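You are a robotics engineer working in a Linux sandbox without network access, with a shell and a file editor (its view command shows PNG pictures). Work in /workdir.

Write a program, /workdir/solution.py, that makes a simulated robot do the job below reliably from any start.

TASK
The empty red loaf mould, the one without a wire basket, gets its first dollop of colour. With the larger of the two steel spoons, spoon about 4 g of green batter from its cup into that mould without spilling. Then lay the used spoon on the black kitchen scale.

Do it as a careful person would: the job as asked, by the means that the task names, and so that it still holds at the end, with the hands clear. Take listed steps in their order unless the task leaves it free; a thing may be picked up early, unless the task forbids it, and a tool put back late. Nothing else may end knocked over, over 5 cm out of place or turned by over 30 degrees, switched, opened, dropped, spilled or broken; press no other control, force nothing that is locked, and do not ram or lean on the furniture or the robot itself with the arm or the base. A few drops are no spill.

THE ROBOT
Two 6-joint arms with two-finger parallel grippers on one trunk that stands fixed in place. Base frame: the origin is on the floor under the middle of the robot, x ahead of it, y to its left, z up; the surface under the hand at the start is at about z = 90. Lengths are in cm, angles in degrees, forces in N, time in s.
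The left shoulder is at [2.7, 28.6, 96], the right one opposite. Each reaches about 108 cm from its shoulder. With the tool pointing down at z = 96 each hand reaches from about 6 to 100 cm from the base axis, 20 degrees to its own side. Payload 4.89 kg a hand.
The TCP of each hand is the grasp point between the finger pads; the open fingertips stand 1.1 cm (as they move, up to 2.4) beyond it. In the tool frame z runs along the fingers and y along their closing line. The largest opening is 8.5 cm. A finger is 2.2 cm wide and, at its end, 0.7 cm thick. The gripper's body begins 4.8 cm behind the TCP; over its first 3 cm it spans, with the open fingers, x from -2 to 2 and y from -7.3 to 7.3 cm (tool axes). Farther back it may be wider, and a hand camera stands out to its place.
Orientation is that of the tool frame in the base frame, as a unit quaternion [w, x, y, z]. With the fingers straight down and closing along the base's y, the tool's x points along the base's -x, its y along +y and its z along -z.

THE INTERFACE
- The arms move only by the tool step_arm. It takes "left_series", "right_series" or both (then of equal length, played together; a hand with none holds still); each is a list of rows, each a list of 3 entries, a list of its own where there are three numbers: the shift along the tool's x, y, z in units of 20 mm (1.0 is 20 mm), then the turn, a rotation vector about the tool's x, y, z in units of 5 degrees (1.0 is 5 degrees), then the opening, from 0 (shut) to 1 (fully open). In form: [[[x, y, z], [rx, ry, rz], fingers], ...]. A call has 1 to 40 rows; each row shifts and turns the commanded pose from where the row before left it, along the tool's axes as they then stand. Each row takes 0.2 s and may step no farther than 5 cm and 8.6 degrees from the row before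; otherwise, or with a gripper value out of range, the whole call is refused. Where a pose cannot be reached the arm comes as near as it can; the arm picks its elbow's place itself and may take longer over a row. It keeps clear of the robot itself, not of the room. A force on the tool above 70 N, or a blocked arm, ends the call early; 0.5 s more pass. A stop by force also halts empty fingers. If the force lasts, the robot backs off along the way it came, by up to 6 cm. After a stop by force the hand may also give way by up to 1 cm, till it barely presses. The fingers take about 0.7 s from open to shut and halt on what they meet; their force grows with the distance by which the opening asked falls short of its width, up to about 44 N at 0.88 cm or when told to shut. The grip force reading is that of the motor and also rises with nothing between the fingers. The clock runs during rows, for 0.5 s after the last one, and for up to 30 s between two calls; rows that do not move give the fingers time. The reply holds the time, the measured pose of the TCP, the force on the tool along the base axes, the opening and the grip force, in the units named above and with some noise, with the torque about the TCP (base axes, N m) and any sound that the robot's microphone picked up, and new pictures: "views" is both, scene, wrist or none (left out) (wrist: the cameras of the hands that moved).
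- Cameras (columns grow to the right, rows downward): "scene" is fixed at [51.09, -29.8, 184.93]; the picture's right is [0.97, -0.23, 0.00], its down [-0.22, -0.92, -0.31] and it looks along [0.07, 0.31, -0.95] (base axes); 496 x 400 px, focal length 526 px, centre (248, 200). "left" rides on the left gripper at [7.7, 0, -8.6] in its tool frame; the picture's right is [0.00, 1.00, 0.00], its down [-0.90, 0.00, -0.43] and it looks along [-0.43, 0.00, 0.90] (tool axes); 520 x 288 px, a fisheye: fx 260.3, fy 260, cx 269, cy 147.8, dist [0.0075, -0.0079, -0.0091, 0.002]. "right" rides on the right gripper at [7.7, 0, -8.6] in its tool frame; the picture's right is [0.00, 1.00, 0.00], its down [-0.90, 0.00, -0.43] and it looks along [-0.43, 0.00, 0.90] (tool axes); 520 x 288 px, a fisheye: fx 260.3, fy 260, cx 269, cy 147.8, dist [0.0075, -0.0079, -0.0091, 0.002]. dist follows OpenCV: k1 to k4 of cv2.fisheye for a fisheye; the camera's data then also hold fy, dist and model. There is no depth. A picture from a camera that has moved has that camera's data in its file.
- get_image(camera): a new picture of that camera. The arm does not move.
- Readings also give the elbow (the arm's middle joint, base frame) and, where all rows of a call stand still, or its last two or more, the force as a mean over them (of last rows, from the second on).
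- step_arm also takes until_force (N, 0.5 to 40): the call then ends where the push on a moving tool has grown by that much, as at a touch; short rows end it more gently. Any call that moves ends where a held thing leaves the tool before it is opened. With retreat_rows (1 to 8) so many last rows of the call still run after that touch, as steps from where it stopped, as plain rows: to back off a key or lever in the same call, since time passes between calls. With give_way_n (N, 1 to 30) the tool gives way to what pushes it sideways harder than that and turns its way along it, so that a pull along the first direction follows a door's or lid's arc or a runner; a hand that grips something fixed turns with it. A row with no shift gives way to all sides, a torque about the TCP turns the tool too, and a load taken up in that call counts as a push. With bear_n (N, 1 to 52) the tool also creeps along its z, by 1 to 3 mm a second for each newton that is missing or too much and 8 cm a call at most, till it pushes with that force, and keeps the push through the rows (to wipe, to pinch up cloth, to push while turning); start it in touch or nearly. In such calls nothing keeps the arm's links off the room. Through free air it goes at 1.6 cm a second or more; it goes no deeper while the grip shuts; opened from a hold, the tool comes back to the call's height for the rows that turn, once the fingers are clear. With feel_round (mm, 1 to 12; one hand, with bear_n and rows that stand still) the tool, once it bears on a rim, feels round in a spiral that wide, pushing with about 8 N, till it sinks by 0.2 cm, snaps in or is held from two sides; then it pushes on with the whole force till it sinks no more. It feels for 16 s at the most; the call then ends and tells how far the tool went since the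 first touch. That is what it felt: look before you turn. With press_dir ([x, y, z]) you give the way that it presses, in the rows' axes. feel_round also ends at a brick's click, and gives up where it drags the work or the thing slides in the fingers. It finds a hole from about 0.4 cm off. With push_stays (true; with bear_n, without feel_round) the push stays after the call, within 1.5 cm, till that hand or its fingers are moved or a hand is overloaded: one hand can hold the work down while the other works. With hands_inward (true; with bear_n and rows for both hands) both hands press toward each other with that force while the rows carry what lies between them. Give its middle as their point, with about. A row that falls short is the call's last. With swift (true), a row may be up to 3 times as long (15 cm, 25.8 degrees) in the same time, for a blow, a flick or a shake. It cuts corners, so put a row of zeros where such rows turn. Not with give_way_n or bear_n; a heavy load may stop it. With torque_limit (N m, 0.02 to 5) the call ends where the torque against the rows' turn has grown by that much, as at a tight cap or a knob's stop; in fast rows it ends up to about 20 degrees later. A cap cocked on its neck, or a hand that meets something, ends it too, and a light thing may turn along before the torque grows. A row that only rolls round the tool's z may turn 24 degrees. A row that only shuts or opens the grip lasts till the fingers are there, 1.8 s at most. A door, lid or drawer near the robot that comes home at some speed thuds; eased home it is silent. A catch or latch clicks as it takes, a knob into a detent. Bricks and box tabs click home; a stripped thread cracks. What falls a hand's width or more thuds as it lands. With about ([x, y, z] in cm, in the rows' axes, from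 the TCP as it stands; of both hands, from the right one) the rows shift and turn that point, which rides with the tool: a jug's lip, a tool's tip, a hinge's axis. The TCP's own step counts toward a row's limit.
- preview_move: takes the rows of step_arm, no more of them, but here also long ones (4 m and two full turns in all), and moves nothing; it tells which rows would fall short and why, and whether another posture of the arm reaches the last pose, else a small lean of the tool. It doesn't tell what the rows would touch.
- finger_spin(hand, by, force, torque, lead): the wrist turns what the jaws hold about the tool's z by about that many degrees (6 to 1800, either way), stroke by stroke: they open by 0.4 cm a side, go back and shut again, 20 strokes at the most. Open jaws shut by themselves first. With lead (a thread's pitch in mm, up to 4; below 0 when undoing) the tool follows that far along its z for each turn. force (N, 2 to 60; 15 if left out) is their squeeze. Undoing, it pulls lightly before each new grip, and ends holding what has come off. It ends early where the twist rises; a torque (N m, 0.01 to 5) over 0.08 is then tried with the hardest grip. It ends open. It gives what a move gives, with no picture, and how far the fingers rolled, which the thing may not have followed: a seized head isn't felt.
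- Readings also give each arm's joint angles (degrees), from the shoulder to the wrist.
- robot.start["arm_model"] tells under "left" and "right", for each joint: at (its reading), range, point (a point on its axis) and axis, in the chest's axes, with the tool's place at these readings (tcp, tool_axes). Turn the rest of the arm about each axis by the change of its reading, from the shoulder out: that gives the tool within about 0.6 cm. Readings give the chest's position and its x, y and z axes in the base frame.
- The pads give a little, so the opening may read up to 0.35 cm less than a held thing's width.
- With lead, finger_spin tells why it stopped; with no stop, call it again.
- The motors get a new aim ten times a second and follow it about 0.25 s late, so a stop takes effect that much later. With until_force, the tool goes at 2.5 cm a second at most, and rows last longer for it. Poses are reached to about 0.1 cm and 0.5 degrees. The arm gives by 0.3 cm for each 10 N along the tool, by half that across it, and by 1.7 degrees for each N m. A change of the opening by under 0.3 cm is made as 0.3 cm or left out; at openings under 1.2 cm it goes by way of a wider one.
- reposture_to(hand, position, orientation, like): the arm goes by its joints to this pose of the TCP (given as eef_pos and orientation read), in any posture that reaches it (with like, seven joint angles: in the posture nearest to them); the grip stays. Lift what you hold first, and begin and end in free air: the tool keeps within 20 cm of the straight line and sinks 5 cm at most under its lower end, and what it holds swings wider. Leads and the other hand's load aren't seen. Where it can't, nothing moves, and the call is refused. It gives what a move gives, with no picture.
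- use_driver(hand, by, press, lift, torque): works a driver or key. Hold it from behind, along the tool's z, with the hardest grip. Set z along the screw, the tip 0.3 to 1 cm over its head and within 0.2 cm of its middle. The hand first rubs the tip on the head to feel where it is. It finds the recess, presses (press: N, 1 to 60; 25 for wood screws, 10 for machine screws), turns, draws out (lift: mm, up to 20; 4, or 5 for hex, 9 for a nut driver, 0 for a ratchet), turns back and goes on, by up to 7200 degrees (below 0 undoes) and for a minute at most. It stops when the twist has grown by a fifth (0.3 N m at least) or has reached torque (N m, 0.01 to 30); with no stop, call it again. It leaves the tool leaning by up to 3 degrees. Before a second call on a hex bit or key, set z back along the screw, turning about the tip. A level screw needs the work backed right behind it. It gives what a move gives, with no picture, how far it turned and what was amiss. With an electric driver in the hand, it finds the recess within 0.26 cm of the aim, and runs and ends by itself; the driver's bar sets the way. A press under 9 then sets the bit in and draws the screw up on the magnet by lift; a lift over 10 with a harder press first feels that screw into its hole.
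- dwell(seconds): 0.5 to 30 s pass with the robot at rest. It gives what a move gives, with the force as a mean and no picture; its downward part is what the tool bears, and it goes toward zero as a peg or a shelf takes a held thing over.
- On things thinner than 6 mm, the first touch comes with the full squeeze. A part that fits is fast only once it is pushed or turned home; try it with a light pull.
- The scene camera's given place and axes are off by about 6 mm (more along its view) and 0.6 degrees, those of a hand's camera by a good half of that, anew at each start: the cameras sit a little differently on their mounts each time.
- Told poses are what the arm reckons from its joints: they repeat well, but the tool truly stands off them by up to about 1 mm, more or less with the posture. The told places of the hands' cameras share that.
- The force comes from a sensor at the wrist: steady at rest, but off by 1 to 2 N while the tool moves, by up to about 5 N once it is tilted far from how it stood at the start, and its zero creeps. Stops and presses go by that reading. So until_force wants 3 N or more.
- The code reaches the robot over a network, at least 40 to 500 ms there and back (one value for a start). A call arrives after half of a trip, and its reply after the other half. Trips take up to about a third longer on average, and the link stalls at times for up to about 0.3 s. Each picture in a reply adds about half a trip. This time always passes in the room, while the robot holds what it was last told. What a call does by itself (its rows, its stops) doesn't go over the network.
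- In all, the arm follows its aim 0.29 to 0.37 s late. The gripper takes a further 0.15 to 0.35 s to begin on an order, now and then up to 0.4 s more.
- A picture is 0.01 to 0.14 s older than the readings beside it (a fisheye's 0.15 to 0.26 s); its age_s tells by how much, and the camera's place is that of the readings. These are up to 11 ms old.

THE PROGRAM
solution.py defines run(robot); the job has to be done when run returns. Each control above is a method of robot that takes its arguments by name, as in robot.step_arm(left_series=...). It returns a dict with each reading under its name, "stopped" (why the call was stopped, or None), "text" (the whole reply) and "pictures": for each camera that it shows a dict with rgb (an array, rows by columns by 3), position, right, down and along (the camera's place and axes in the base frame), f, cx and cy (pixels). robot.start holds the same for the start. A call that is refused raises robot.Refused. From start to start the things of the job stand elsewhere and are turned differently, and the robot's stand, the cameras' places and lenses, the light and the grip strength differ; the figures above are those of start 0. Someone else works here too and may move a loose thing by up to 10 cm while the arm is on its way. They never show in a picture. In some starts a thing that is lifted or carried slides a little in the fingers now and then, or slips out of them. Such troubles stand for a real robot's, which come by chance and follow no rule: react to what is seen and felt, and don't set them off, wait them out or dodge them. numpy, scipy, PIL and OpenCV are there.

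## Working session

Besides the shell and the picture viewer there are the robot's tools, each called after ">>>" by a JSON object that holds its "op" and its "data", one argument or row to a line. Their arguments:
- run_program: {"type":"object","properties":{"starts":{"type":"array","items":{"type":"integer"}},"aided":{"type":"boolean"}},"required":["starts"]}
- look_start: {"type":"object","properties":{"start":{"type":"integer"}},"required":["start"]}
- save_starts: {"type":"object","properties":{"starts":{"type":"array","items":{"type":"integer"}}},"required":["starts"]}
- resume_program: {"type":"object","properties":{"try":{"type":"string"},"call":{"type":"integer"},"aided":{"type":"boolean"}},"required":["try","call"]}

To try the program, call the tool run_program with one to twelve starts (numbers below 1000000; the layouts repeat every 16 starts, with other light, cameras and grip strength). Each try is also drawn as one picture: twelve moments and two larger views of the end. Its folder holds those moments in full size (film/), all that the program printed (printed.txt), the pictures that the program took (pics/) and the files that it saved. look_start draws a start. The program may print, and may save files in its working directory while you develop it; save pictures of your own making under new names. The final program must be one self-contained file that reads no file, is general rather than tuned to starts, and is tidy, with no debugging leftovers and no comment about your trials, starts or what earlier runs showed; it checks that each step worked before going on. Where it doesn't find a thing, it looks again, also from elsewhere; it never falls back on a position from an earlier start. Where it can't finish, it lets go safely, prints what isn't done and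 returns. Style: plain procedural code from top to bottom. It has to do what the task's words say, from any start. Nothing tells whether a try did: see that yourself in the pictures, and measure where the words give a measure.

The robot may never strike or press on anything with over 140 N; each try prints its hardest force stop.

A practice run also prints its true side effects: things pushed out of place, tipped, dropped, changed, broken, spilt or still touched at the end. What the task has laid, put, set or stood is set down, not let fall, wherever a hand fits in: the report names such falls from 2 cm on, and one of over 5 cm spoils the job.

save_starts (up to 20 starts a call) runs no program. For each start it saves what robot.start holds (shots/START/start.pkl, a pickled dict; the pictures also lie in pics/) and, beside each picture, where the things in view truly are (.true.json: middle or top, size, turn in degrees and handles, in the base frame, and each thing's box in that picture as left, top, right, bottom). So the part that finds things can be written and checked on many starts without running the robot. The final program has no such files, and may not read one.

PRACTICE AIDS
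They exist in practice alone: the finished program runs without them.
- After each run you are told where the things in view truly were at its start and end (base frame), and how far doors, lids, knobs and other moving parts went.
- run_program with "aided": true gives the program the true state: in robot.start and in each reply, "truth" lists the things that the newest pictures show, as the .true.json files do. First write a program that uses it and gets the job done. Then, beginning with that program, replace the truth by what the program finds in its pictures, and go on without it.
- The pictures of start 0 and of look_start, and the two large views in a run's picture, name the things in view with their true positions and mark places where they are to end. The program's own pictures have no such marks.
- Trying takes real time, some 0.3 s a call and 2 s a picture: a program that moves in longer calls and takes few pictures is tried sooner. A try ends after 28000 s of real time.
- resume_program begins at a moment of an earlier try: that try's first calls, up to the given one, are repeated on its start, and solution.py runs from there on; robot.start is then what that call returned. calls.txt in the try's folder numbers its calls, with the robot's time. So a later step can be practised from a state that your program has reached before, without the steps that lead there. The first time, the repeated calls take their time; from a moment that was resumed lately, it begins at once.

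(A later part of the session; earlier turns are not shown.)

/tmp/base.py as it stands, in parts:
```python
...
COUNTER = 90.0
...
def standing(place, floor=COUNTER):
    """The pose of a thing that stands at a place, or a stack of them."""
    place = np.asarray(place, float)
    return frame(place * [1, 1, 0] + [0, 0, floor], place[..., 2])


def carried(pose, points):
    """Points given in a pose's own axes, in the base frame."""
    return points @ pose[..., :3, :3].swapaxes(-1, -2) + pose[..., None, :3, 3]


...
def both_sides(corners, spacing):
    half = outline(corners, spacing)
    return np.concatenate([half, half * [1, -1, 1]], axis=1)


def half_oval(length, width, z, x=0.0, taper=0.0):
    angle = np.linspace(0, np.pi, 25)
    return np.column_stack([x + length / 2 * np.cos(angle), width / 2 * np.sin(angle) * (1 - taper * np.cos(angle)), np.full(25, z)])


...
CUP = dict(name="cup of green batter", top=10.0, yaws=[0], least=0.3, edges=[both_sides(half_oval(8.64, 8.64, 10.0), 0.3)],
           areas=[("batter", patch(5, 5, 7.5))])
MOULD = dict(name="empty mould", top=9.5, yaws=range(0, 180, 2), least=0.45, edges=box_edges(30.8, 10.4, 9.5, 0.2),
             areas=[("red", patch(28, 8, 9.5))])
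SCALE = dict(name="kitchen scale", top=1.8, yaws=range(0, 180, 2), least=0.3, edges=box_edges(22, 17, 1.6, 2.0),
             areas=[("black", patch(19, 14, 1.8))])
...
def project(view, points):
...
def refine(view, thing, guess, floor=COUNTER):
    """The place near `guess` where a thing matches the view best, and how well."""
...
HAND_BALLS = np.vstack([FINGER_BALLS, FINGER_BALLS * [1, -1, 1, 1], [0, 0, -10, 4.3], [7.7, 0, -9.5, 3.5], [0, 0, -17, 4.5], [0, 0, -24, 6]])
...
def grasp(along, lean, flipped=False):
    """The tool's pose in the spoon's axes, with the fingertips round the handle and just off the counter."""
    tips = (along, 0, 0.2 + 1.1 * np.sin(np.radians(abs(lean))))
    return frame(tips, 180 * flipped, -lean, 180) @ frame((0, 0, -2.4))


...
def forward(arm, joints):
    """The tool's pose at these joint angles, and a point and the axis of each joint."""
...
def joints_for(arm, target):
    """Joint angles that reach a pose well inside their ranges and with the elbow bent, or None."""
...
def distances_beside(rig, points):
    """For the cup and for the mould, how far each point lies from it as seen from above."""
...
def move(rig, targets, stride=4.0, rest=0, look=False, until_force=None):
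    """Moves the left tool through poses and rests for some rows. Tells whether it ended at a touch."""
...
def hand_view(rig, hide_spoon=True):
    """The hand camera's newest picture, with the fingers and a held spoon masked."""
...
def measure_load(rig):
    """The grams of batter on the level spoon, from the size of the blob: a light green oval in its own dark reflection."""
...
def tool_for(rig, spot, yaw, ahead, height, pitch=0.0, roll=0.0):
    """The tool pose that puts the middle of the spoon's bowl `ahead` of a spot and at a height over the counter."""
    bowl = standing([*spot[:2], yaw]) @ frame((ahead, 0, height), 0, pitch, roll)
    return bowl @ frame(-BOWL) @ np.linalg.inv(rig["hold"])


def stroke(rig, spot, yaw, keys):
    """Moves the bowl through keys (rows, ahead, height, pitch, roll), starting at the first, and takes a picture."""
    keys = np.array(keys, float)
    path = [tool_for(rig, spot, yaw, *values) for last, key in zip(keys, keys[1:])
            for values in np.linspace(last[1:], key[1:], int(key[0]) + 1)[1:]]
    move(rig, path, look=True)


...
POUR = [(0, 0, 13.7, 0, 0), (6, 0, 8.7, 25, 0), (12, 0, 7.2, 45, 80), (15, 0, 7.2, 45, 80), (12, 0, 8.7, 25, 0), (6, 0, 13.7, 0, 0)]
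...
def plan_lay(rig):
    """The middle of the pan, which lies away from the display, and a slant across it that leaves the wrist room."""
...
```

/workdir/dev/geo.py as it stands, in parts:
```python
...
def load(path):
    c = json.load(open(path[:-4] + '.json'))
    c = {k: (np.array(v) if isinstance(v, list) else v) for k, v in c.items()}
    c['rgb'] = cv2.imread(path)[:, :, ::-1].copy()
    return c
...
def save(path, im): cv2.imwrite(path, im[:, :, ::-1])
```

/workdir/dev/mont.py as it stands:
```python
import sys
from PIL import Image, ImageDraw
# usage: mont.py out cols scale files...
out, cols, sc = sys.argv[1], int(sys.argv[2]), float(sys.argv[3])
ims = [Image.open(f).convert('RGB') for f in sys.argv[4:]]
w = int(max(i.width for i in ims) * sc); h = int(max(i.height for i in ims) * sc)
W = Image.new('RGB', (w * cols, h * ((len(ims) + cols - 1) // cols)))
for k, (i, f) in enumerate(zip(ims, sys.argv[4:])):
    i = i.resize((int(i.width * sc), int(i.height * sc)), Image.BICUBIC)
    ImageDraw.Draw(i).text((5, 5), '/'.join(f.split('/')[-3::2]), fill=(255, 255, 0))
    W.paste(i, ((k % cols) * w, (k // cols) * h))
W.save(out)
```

View /workdir/v/a.png

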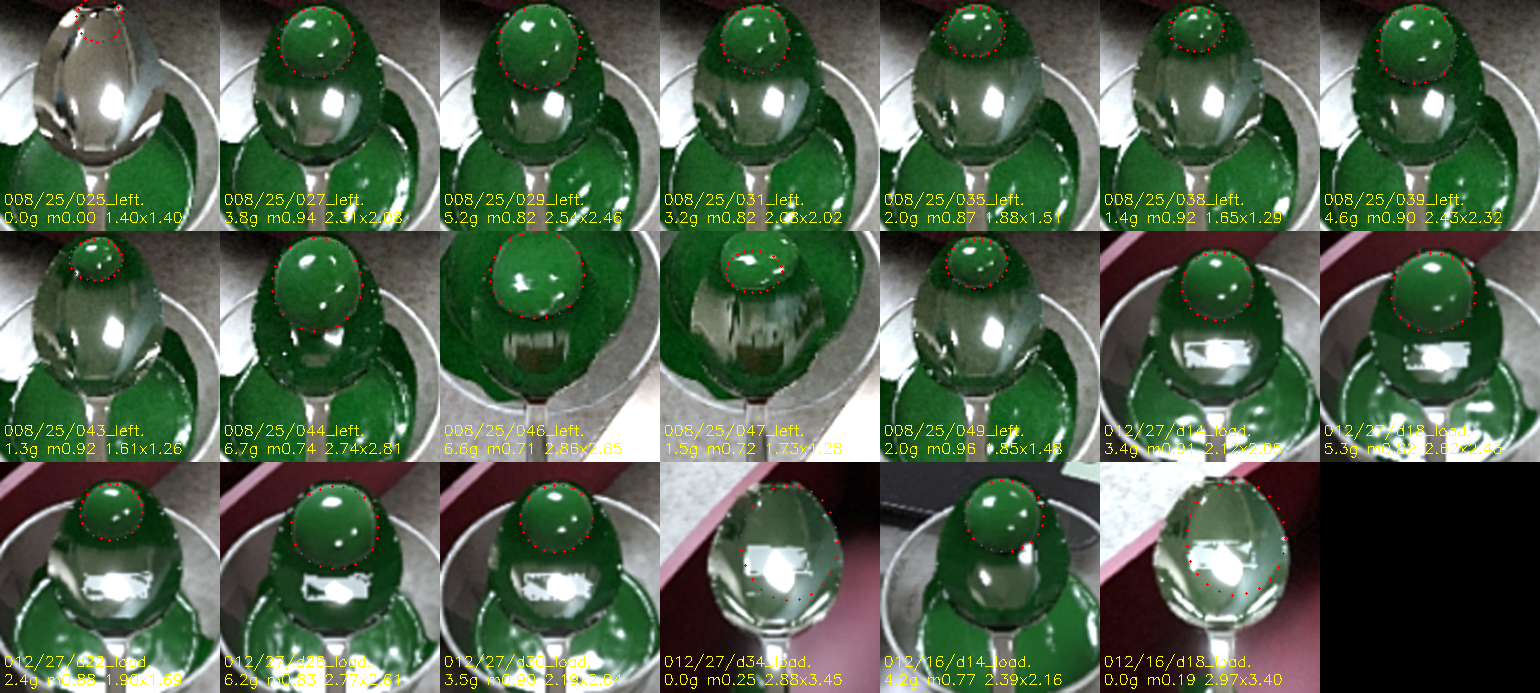

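```bash
cd /workdir; cat > dev/x3.py <<'E'

import pickle
GRIP_AT = -3.0
SLANTED = grasp(-3, 35)
_k = [0]
def ml(rig, tag):
    _k[0] += 1
    pickle.dump({k: v for k, v in rig.items() if k != "robot"}, open(f"d{_k[0]:02d}_load.pkl", "wb"))
    print(tag, "%.2f" % measure_load(rig), end="; ")

def run(robot):
    rig = dict(robot=robot, now=robot.start, fingers=0.0, hold=np.linalg.inv(SLANTED), slip=np.zeros(6), camera_shift=np.array([.72, .46, -.72]))
    cup, m, Y = np.array([60.9, -0.4]), np.array([73, -16.]), -60
    for trims in ([(25, 10), (30, 10), (35, 10), (40, 5), (40, 5)], [(45, 0), (45, 0), (45, 0)], [(50, 0), (40, 0)], [(38, 25)]):
        move(rig, [tool_for(rig, cup, Y, -1, 15)])
        stroke(rig, cup, Y, [(0, -1.0, 15, 0, 0), (8, -1.0, 13, 50, 0), (5, 0.8, 5.3, 50, 0), (1, 0.8, 5.3, 50, 0), (5, -1.0, 13, 50, 0), (7, -1.0, 13.5, 0, 0)])
        ml(rig, "fill")
        for pitch, wait in trims:
            n = int(pitch / 7.4) + 1
            stroke(rig, cup, Y, [(0, -1.0, 13.5, 0, 0), (n, -1.0, 13, pitch, 0), (wait, -1.0, 13, pitch, 0), (n, -1.0, 13.5, 0, 0)])
            ml(rig, (pitch, wait))
        move(rig, [tool_for(rig, m, Y, 0, 15.5)])
        stroke(rig, m, Y, [(r, a, h + 1.8, p, ro) for r, a, h, p, ro in POUR] + [(3, 0, 18, 20, 0)])
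        print()
E
cat /tmp/base.py dev/x3.py > solution.py
```

```text
(no output)
```

>>> {"op": "resume_program", "data": {
  "try": "005_start25",
  "call": 16,
  "aided": true
}}

```text
start 25: the program ran to its end; ended at 197 s after 31 calls; force stops 0; side effects: spare mould was pushed out of place; dessert spoon is still touched; picture: runs/014_start25/film.png
truly, at the start (base frame, cm): spoon middle [69.1, 53.1, 90.9], turned -42.0 degrees; cup of green batter middle [60.9, -0.4, 95.0], turned 20.0 degrees; empty loaf mould middle [80.0, 5.0, 94.7], turned -90.0 degrees; kitchen scale pan top [71.8, -27.0, 91.8], turned -90.0 degrees; kitchen scale tare button middle [61.4, -32.5, 91.9], slid to -0.0 (shut 0.0, open 0.2); kitchen scale middle [70.0, -27.0, 90.9], turned -90.0 degrees; pink spatula spoon middle [86.2, 30.8, 90.4], turned -47.0 degrees
truly, at the end (base frame, cm): spoon middle [69.9, -10.5, 109.5], turned -60.0 degrees; cup of green batter middle [60.9, -0.4, 95.0], turned 20.0 degrees; empty loaf mould middle [73.0, -26.0, 96.5], turned -90.0 degrees; kitchen scale pan top [71.8, -27.0, 91.8], turned -90.0 degrees; kitchen scale tare button middle [61.4, -32.5, 91.9], slid to -0.0 (shut 0.0, open 0.2); kitchen scale middle [70.0, -27.0, 90.9], turned -90.0 degrees; empty mixing cup middle [87.0, -52.5, 95.0], turned -90.0 degrees; swirl stick middle [93.0, -42.5, 90.3], turned 1.0 degrees; teal spatula spoon middle [93.0, -37.5, 90.4], turned 6.0 degrees; soap trimming middle [70.3, -73.1, 90.4], turned -65.0 degrees; wire basket middle [101.4, 5.2, 95.7], turned -79.0 degrees; rainbow soap loaf middle [101.5, 5.0, 95.2]; loaf mould middle [101.5, 5.0, 95.3], turned -79.0 degrees; sponge middle [85.5, -69.0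, 91.6]; soap trimming middle [67.3, -77.4, 90.6], turned -18.0 degrees
truly, parts that move: kitchen scale tare button slides from 0 (shut) to 2 (open) mm: -0 at the start, -0 to -0 on the way, -0 at the end; top right drawer unit drawer slides from 0 (shut) to 475 (open) mm: 0 at the start, 0 to 0 on the way, 0 at the end; top left drawer unit drawer slides from 0 (shut) to 475 (open) mm: 0 at the start, 0 to 0 on the way, 0 at the end; dial turns from 0 (shut) to 355 (open) degrees: 0 at the start, 0 to 0 on the way, 0 at the end; second left drawer unit drawer slides from 0 (shut) to 475 (open) mm: 0 at the start, 0 to 0 on the way, 0 at the end
fill 5.14; (25, 10) 4.48; (30, 10) 3.58; (35, 10) 3.64; (40, 5) 2.66; (40, 5) 1.72; 
fill 4.81; (45, 0) 3.57; (45, 0) 2.73; (45, 0) 1.82; 
fill 4.33; (50, 0) 2.71; (40, 0) 2.37; 
fill 4.55; (38, 25) 2.59;
```

```bash
cd /workdir; python3 dev/t_load0.py runs/014_start25/d*load.pkl; cp v/a.png v/b.png; ls runs/014_start25/pics | grep left.png | tr '\n' ' '; cat runs/014_start25/calls.txt | tail -32 | tr '\n' ';'
```

```text
025_left.png 027_left.png 029_left.png 031_left.png 033_left.png 035_left.png 040_left.png 043_left.png 045_left.png 046_left.png 048_left.png 053_left.png 055_left.png 057_left.png 058_left.png 063_left.png 065_left.png 067_left.png 071_left.png 16 40.7 s dwell;17 44.0 s step_arm;18 50.5 s step_arm;19 56.0 s step_arm;20 61.7 s step_arm;21 67.3 s step_arm;22 72.3 s step_arm;23 77.4 s step_arm;24 79.9 s step_arm;25 88.8 s step_arm;26 93.0 s step_arm;27 95.2 s step_arm;28 101.8 s step_arm;29 106.3 s step_arm;30 110.7 s step_arm;31 115.2 s step_arm;32 117.6 s step_arm;33 126.5 s step_arm;34 130.6 s step_arm;35 132.9 s step_arm;36 139.4 s step_arm;37 143.8 s step_arm;38 147.8 s step_arm;39 150.3 s step_arm;40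 159.3 s step_arm;41 163.4 s step_arm;42 165.7 s step_arm;43 172.3 s step_arm;44 181.4 s step_arm;45 183.9 s step_arm;46 192.9 s step_arm;47 197.1 s step_arm;
```

View /workdir/v/b.png

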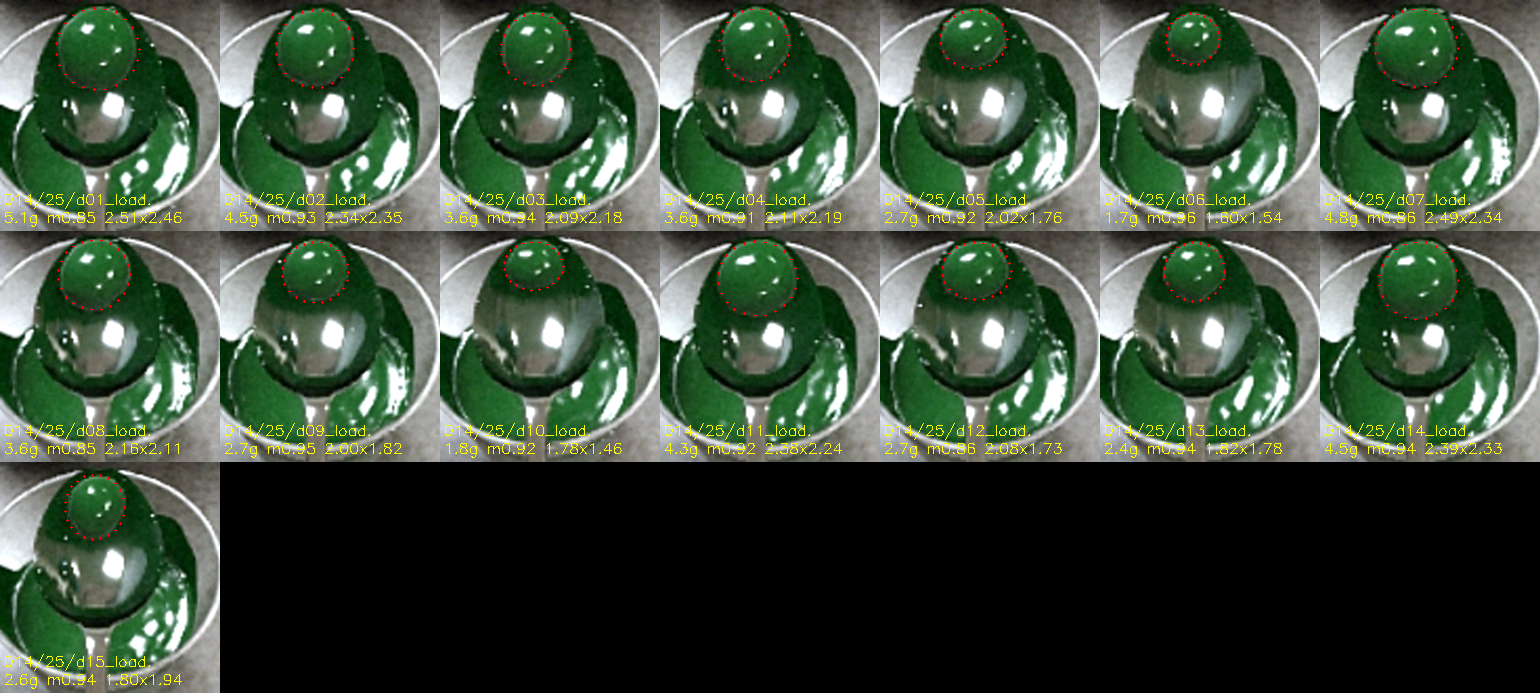

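```bash
cd /workdir; python3 dev/mont.py v/a.png 2 1.7 runs/014_start25/pics/{040,053,063,071}_left.png
```

```text
(no output)
```

View /workdir/v/a.png

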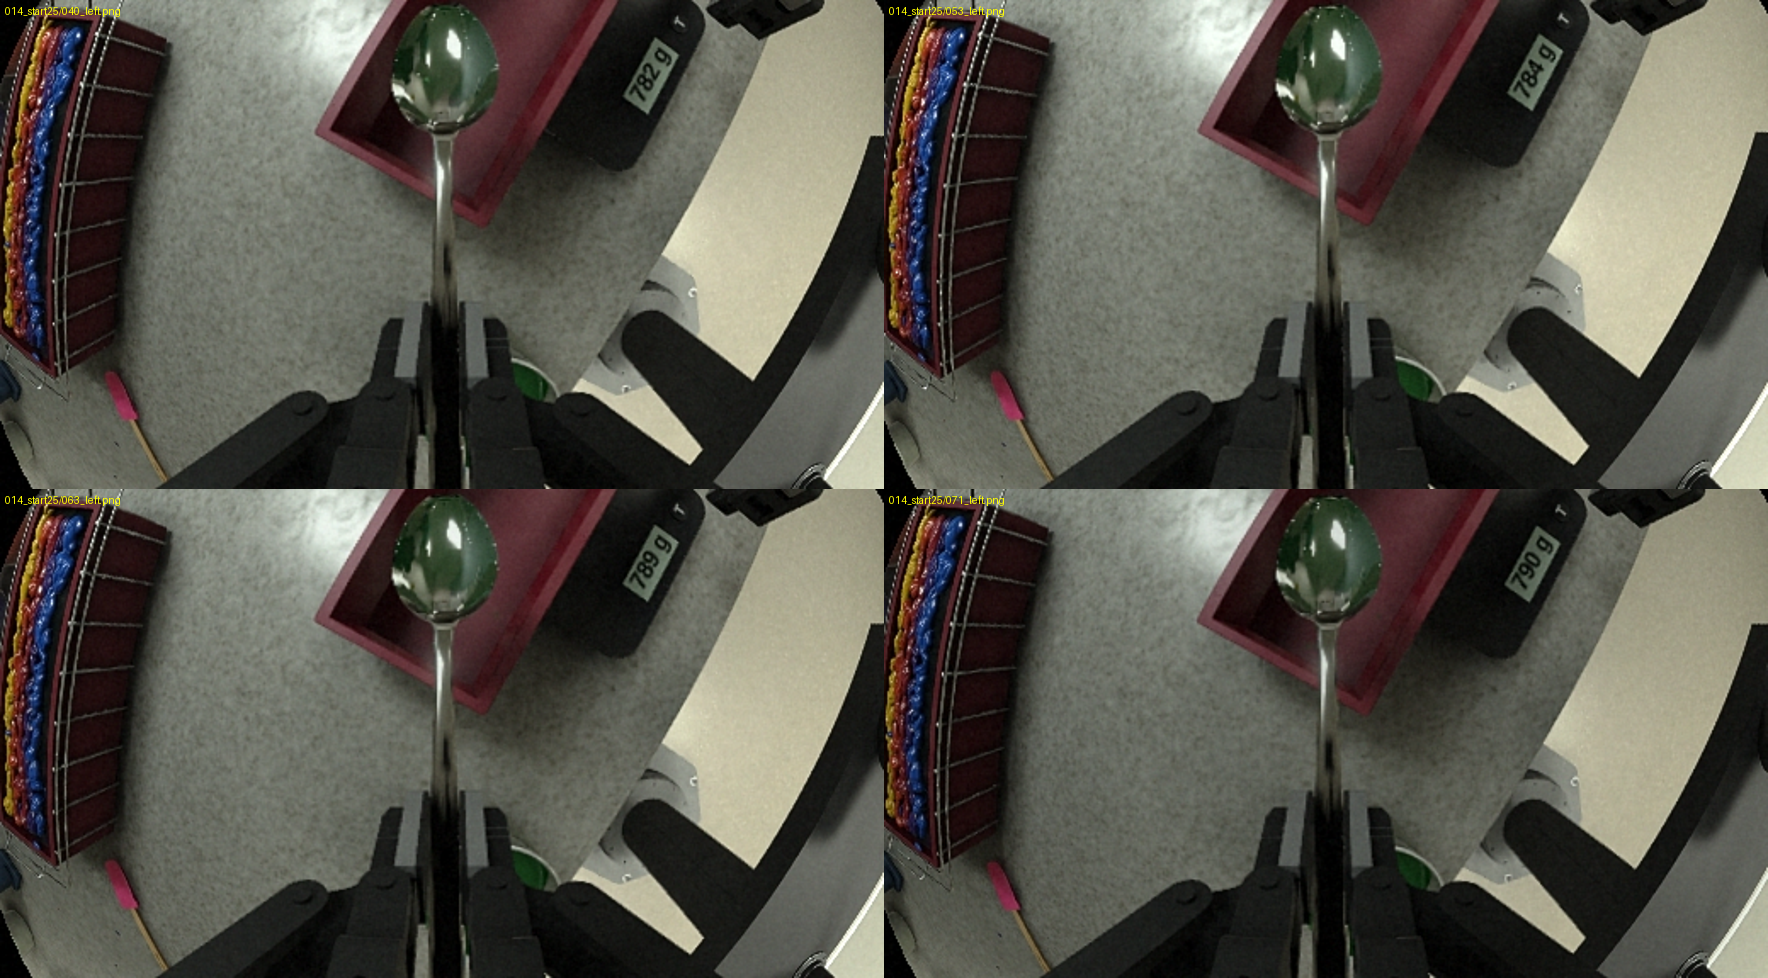

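```bash
cd /workdir; cat > /tmp/a.py <<'E'
import pickle,sys,glob
sys.path.insert(0,'dev'); import geo
exec(open('/tmp/base.py').read())
np.set_printoptions(precision=2, suppress=True, linewidth=200)
out=[]
for f in ['runs/012_start29/d03_find_batter.pkl','runs/012_start27/d03_find_batter.pkl','runs/012_start29/d07_near_batter.pkl','runs/012_start18/d12_near_batter.pkl']:
    rig=pickle.load(open(f,'rb')); v=hand_view(rig,False)
    t=next(t for t in rig['now']['truth'] if t['name']=='cup of green batter')
    pl,_=refine(v,CUP,[*t['centre'][:2],0])
    u0,v0=project(v,np.array([[*pl[:2],96]])); u0=int(u0[0]); v0=max(int(v0[0]),75)
    im=cv2.resize(np.clip(v['rgb'][v0-75:v0+75,u0-75:u0+75]*1.2,0,255).astype(np.uint8),None,fx=5,fy=5,interpolation=cv2.INTER_CUBIC)
    for z,r,c in ((10,4.32,(255,0,0)),(5.5,3.6,(255,255,0)),(0,3.0,(0,255,255))):
        pts=carried(standing(pl),both_sides(half_oval(2*r,2*r,z),0.5)[0])
        for u,w in zip(*project(v,pts)): cv2.circle(im,(int((u-u0+75.5)*5),int((w-v0+75.5)*5)),2,c,-1)
    out.append(im)
geo.save('v/a.png',np.vstack([np.hstack(out[:2]),np.hstack(out[2:])]))
E
python3 /tmp/a.py
```

```text
(no output)
```

View /workdir/v/a.png

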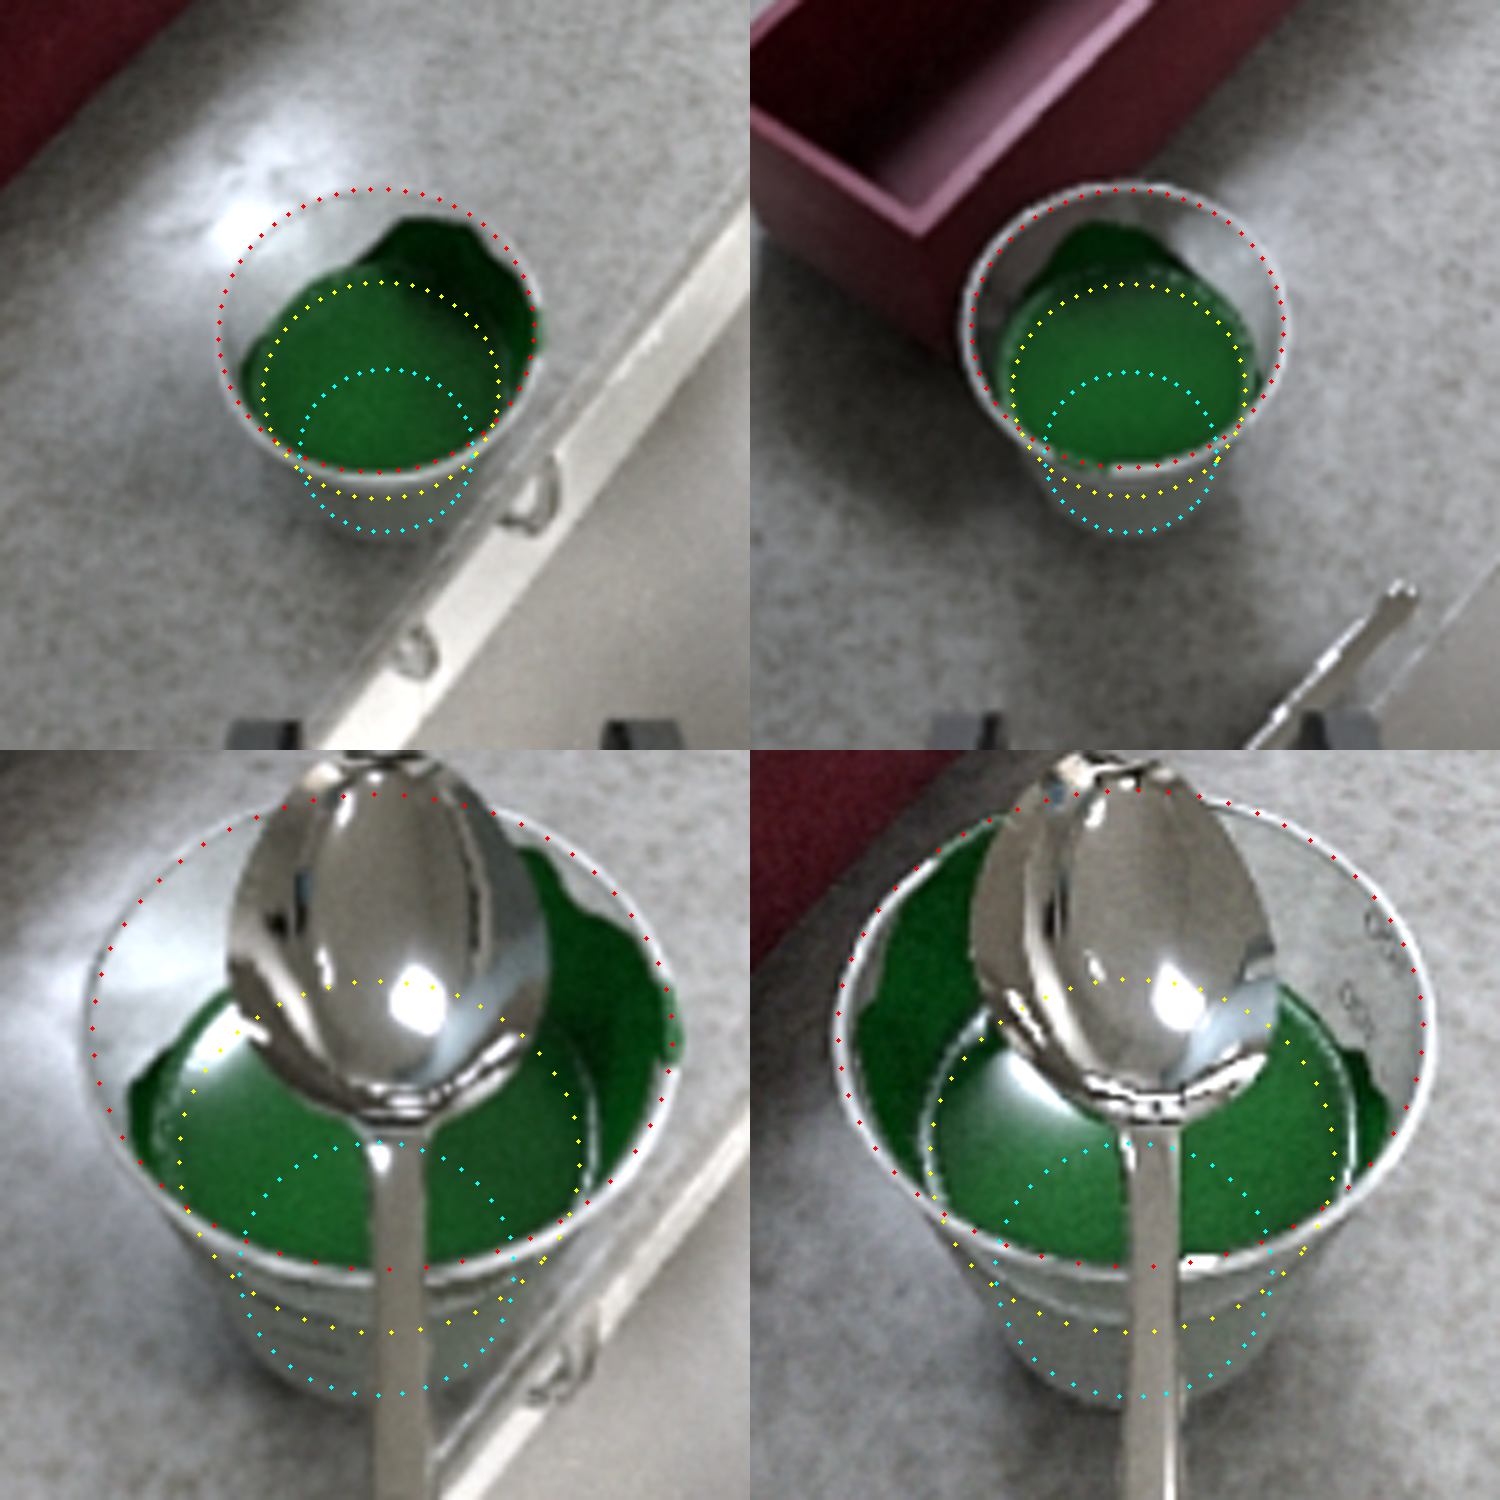

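```bash
cd /workdir; cat > /tmp/a.py <<'E'
import pickle,sys,glob
exec(open('/tmp/base.py').read())
np.set_printoptions(precision=1, suppress=True, linewidth=200)
for s,z in ((24,96.84),(29,96.34),(16,94.47),(21,94.49),(27,94.6)):
    rig=pickle.load(open(glob.glob(f'runs/012_start{s}/d*_near_scale.pkl')[0],'rb'))
    pan,yaw,key=plan_lay(rig)
    t=standing([*pan[:2], yaw], COUNTER + SCALE["top"]) @ np.linalg.inv(rig["hold"]); t[2,3]=z
    j=joints_for(rig['arm'],t); F=forward(rig['arm'],j)
    centres = np.vstack([carried(t, HAND_BALLS[:, :3]), F[1][3:5]])
    radii, heights = np.r_[HAND_BALLS[:, 3], 6.0, 6.0], centres[:, 2] - COUNTER
    gaps = np.hypot(distances_beside(rig, centres), np.maximum(heights - CUP["top"], 0)) - radii
    print(s,yaw,'mould',rig['places'][MOULD['name']],'cup',rig['places'][CUP['name']]); print(gaps[:,8:], centres[8:].tolist() and centres[8:])
E
python3 /tmp/a.py; python3 dev/mont.py v/a.png 3 1.15 $(for s in 24 29 16 21 27; do ls runs/012_start$s/pics/*left.png | tail -1; done) runs/012_start29/film/11*.png
```

```text
24 -80 mould [84.8  5.  89.9] cup [65.   8.4  0. ]
[[17.9 25.  13.8 10.6  0.6  2.3]
 [ 3.4 10.7  4.5  7.2  4.1  8.8]] [[ 75.2 -16.  103.1]
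 [ 76.3 -21.  108.8]
 [ 74.4 -10.6 107.4]
 [ 73.6  -5.1 111.8]
 [ 71.6  10.  106.2]
 [ 66.2  -1.5 106.2]]
29 -80 mould [90.1  9.8 90.2] cup [65.8 12.2  0. ]
[[19.9 26.2 15.2 10.8  0.5  1.9]
 [ 4.2 11.1  3.9  6.   4.3  8.8]] [[ 80.2 -12.4 102. ]
 [ 80.9 -17.1 108.1]
 [ 79.1  -6.7 105.9]
 [ 78.   -1.  109.9]
 [ 75.3  13.8 103.9]
 [ 70.7   2.  103.9]]
16 -50 mould [78.3 -0.6 83. ] cup [ 60.4 -10.1   0. ]
[[ 1.3  9.6  2.9  6.7  4.9  1.7]
 [ 3.4  7.4  7.6 12.1  9.2 14.8]] [[ 64.7 -18.6 102.1]
 [ 68.6 -23.5 106.7]
 [ 61.7 -15.2 107.4]
 [ 58.6 -11.8 112.7]
 [ 59.7   3.1 106.4]
 [ 52.3  -7.3 106.4]]
21 -55 mould [84.9  4.7 90.4] cup [63.2 17.8  0. ]
[[27.  33.9 22.6 18.2  3.4 10.9]
 [ 3.5  7.9  4.5  7.3  5.  10.1]] [[ 74.3 -16.1 101.5]
 [ 78.9 -20.4 105.9]
 [ 73.5 -11.1 106.4]
 [ 72.7  -6.2 111.3]
 [ 70.6   9.2 106.3]
 [ 65.   -2.2 106.3]]
27 -50 mould [82.8  2.1 94.9] cup [69.9 15.3  0. ]
[[26.3 32.9 24.  22.   6.4 17.6]
 [ 6.4 10.2  9.6 13.5  8.6 15.8]] [[ 70.5 -19.7 102.5]
 [ 74.5 -24.6 106.8]
 [ 67.6 -16.4 108. ]
 [ 64.7 -13.2 113.5]
 [ 65.    1.9 107.6]
 [ 58.   -8.7 107.6]]
```

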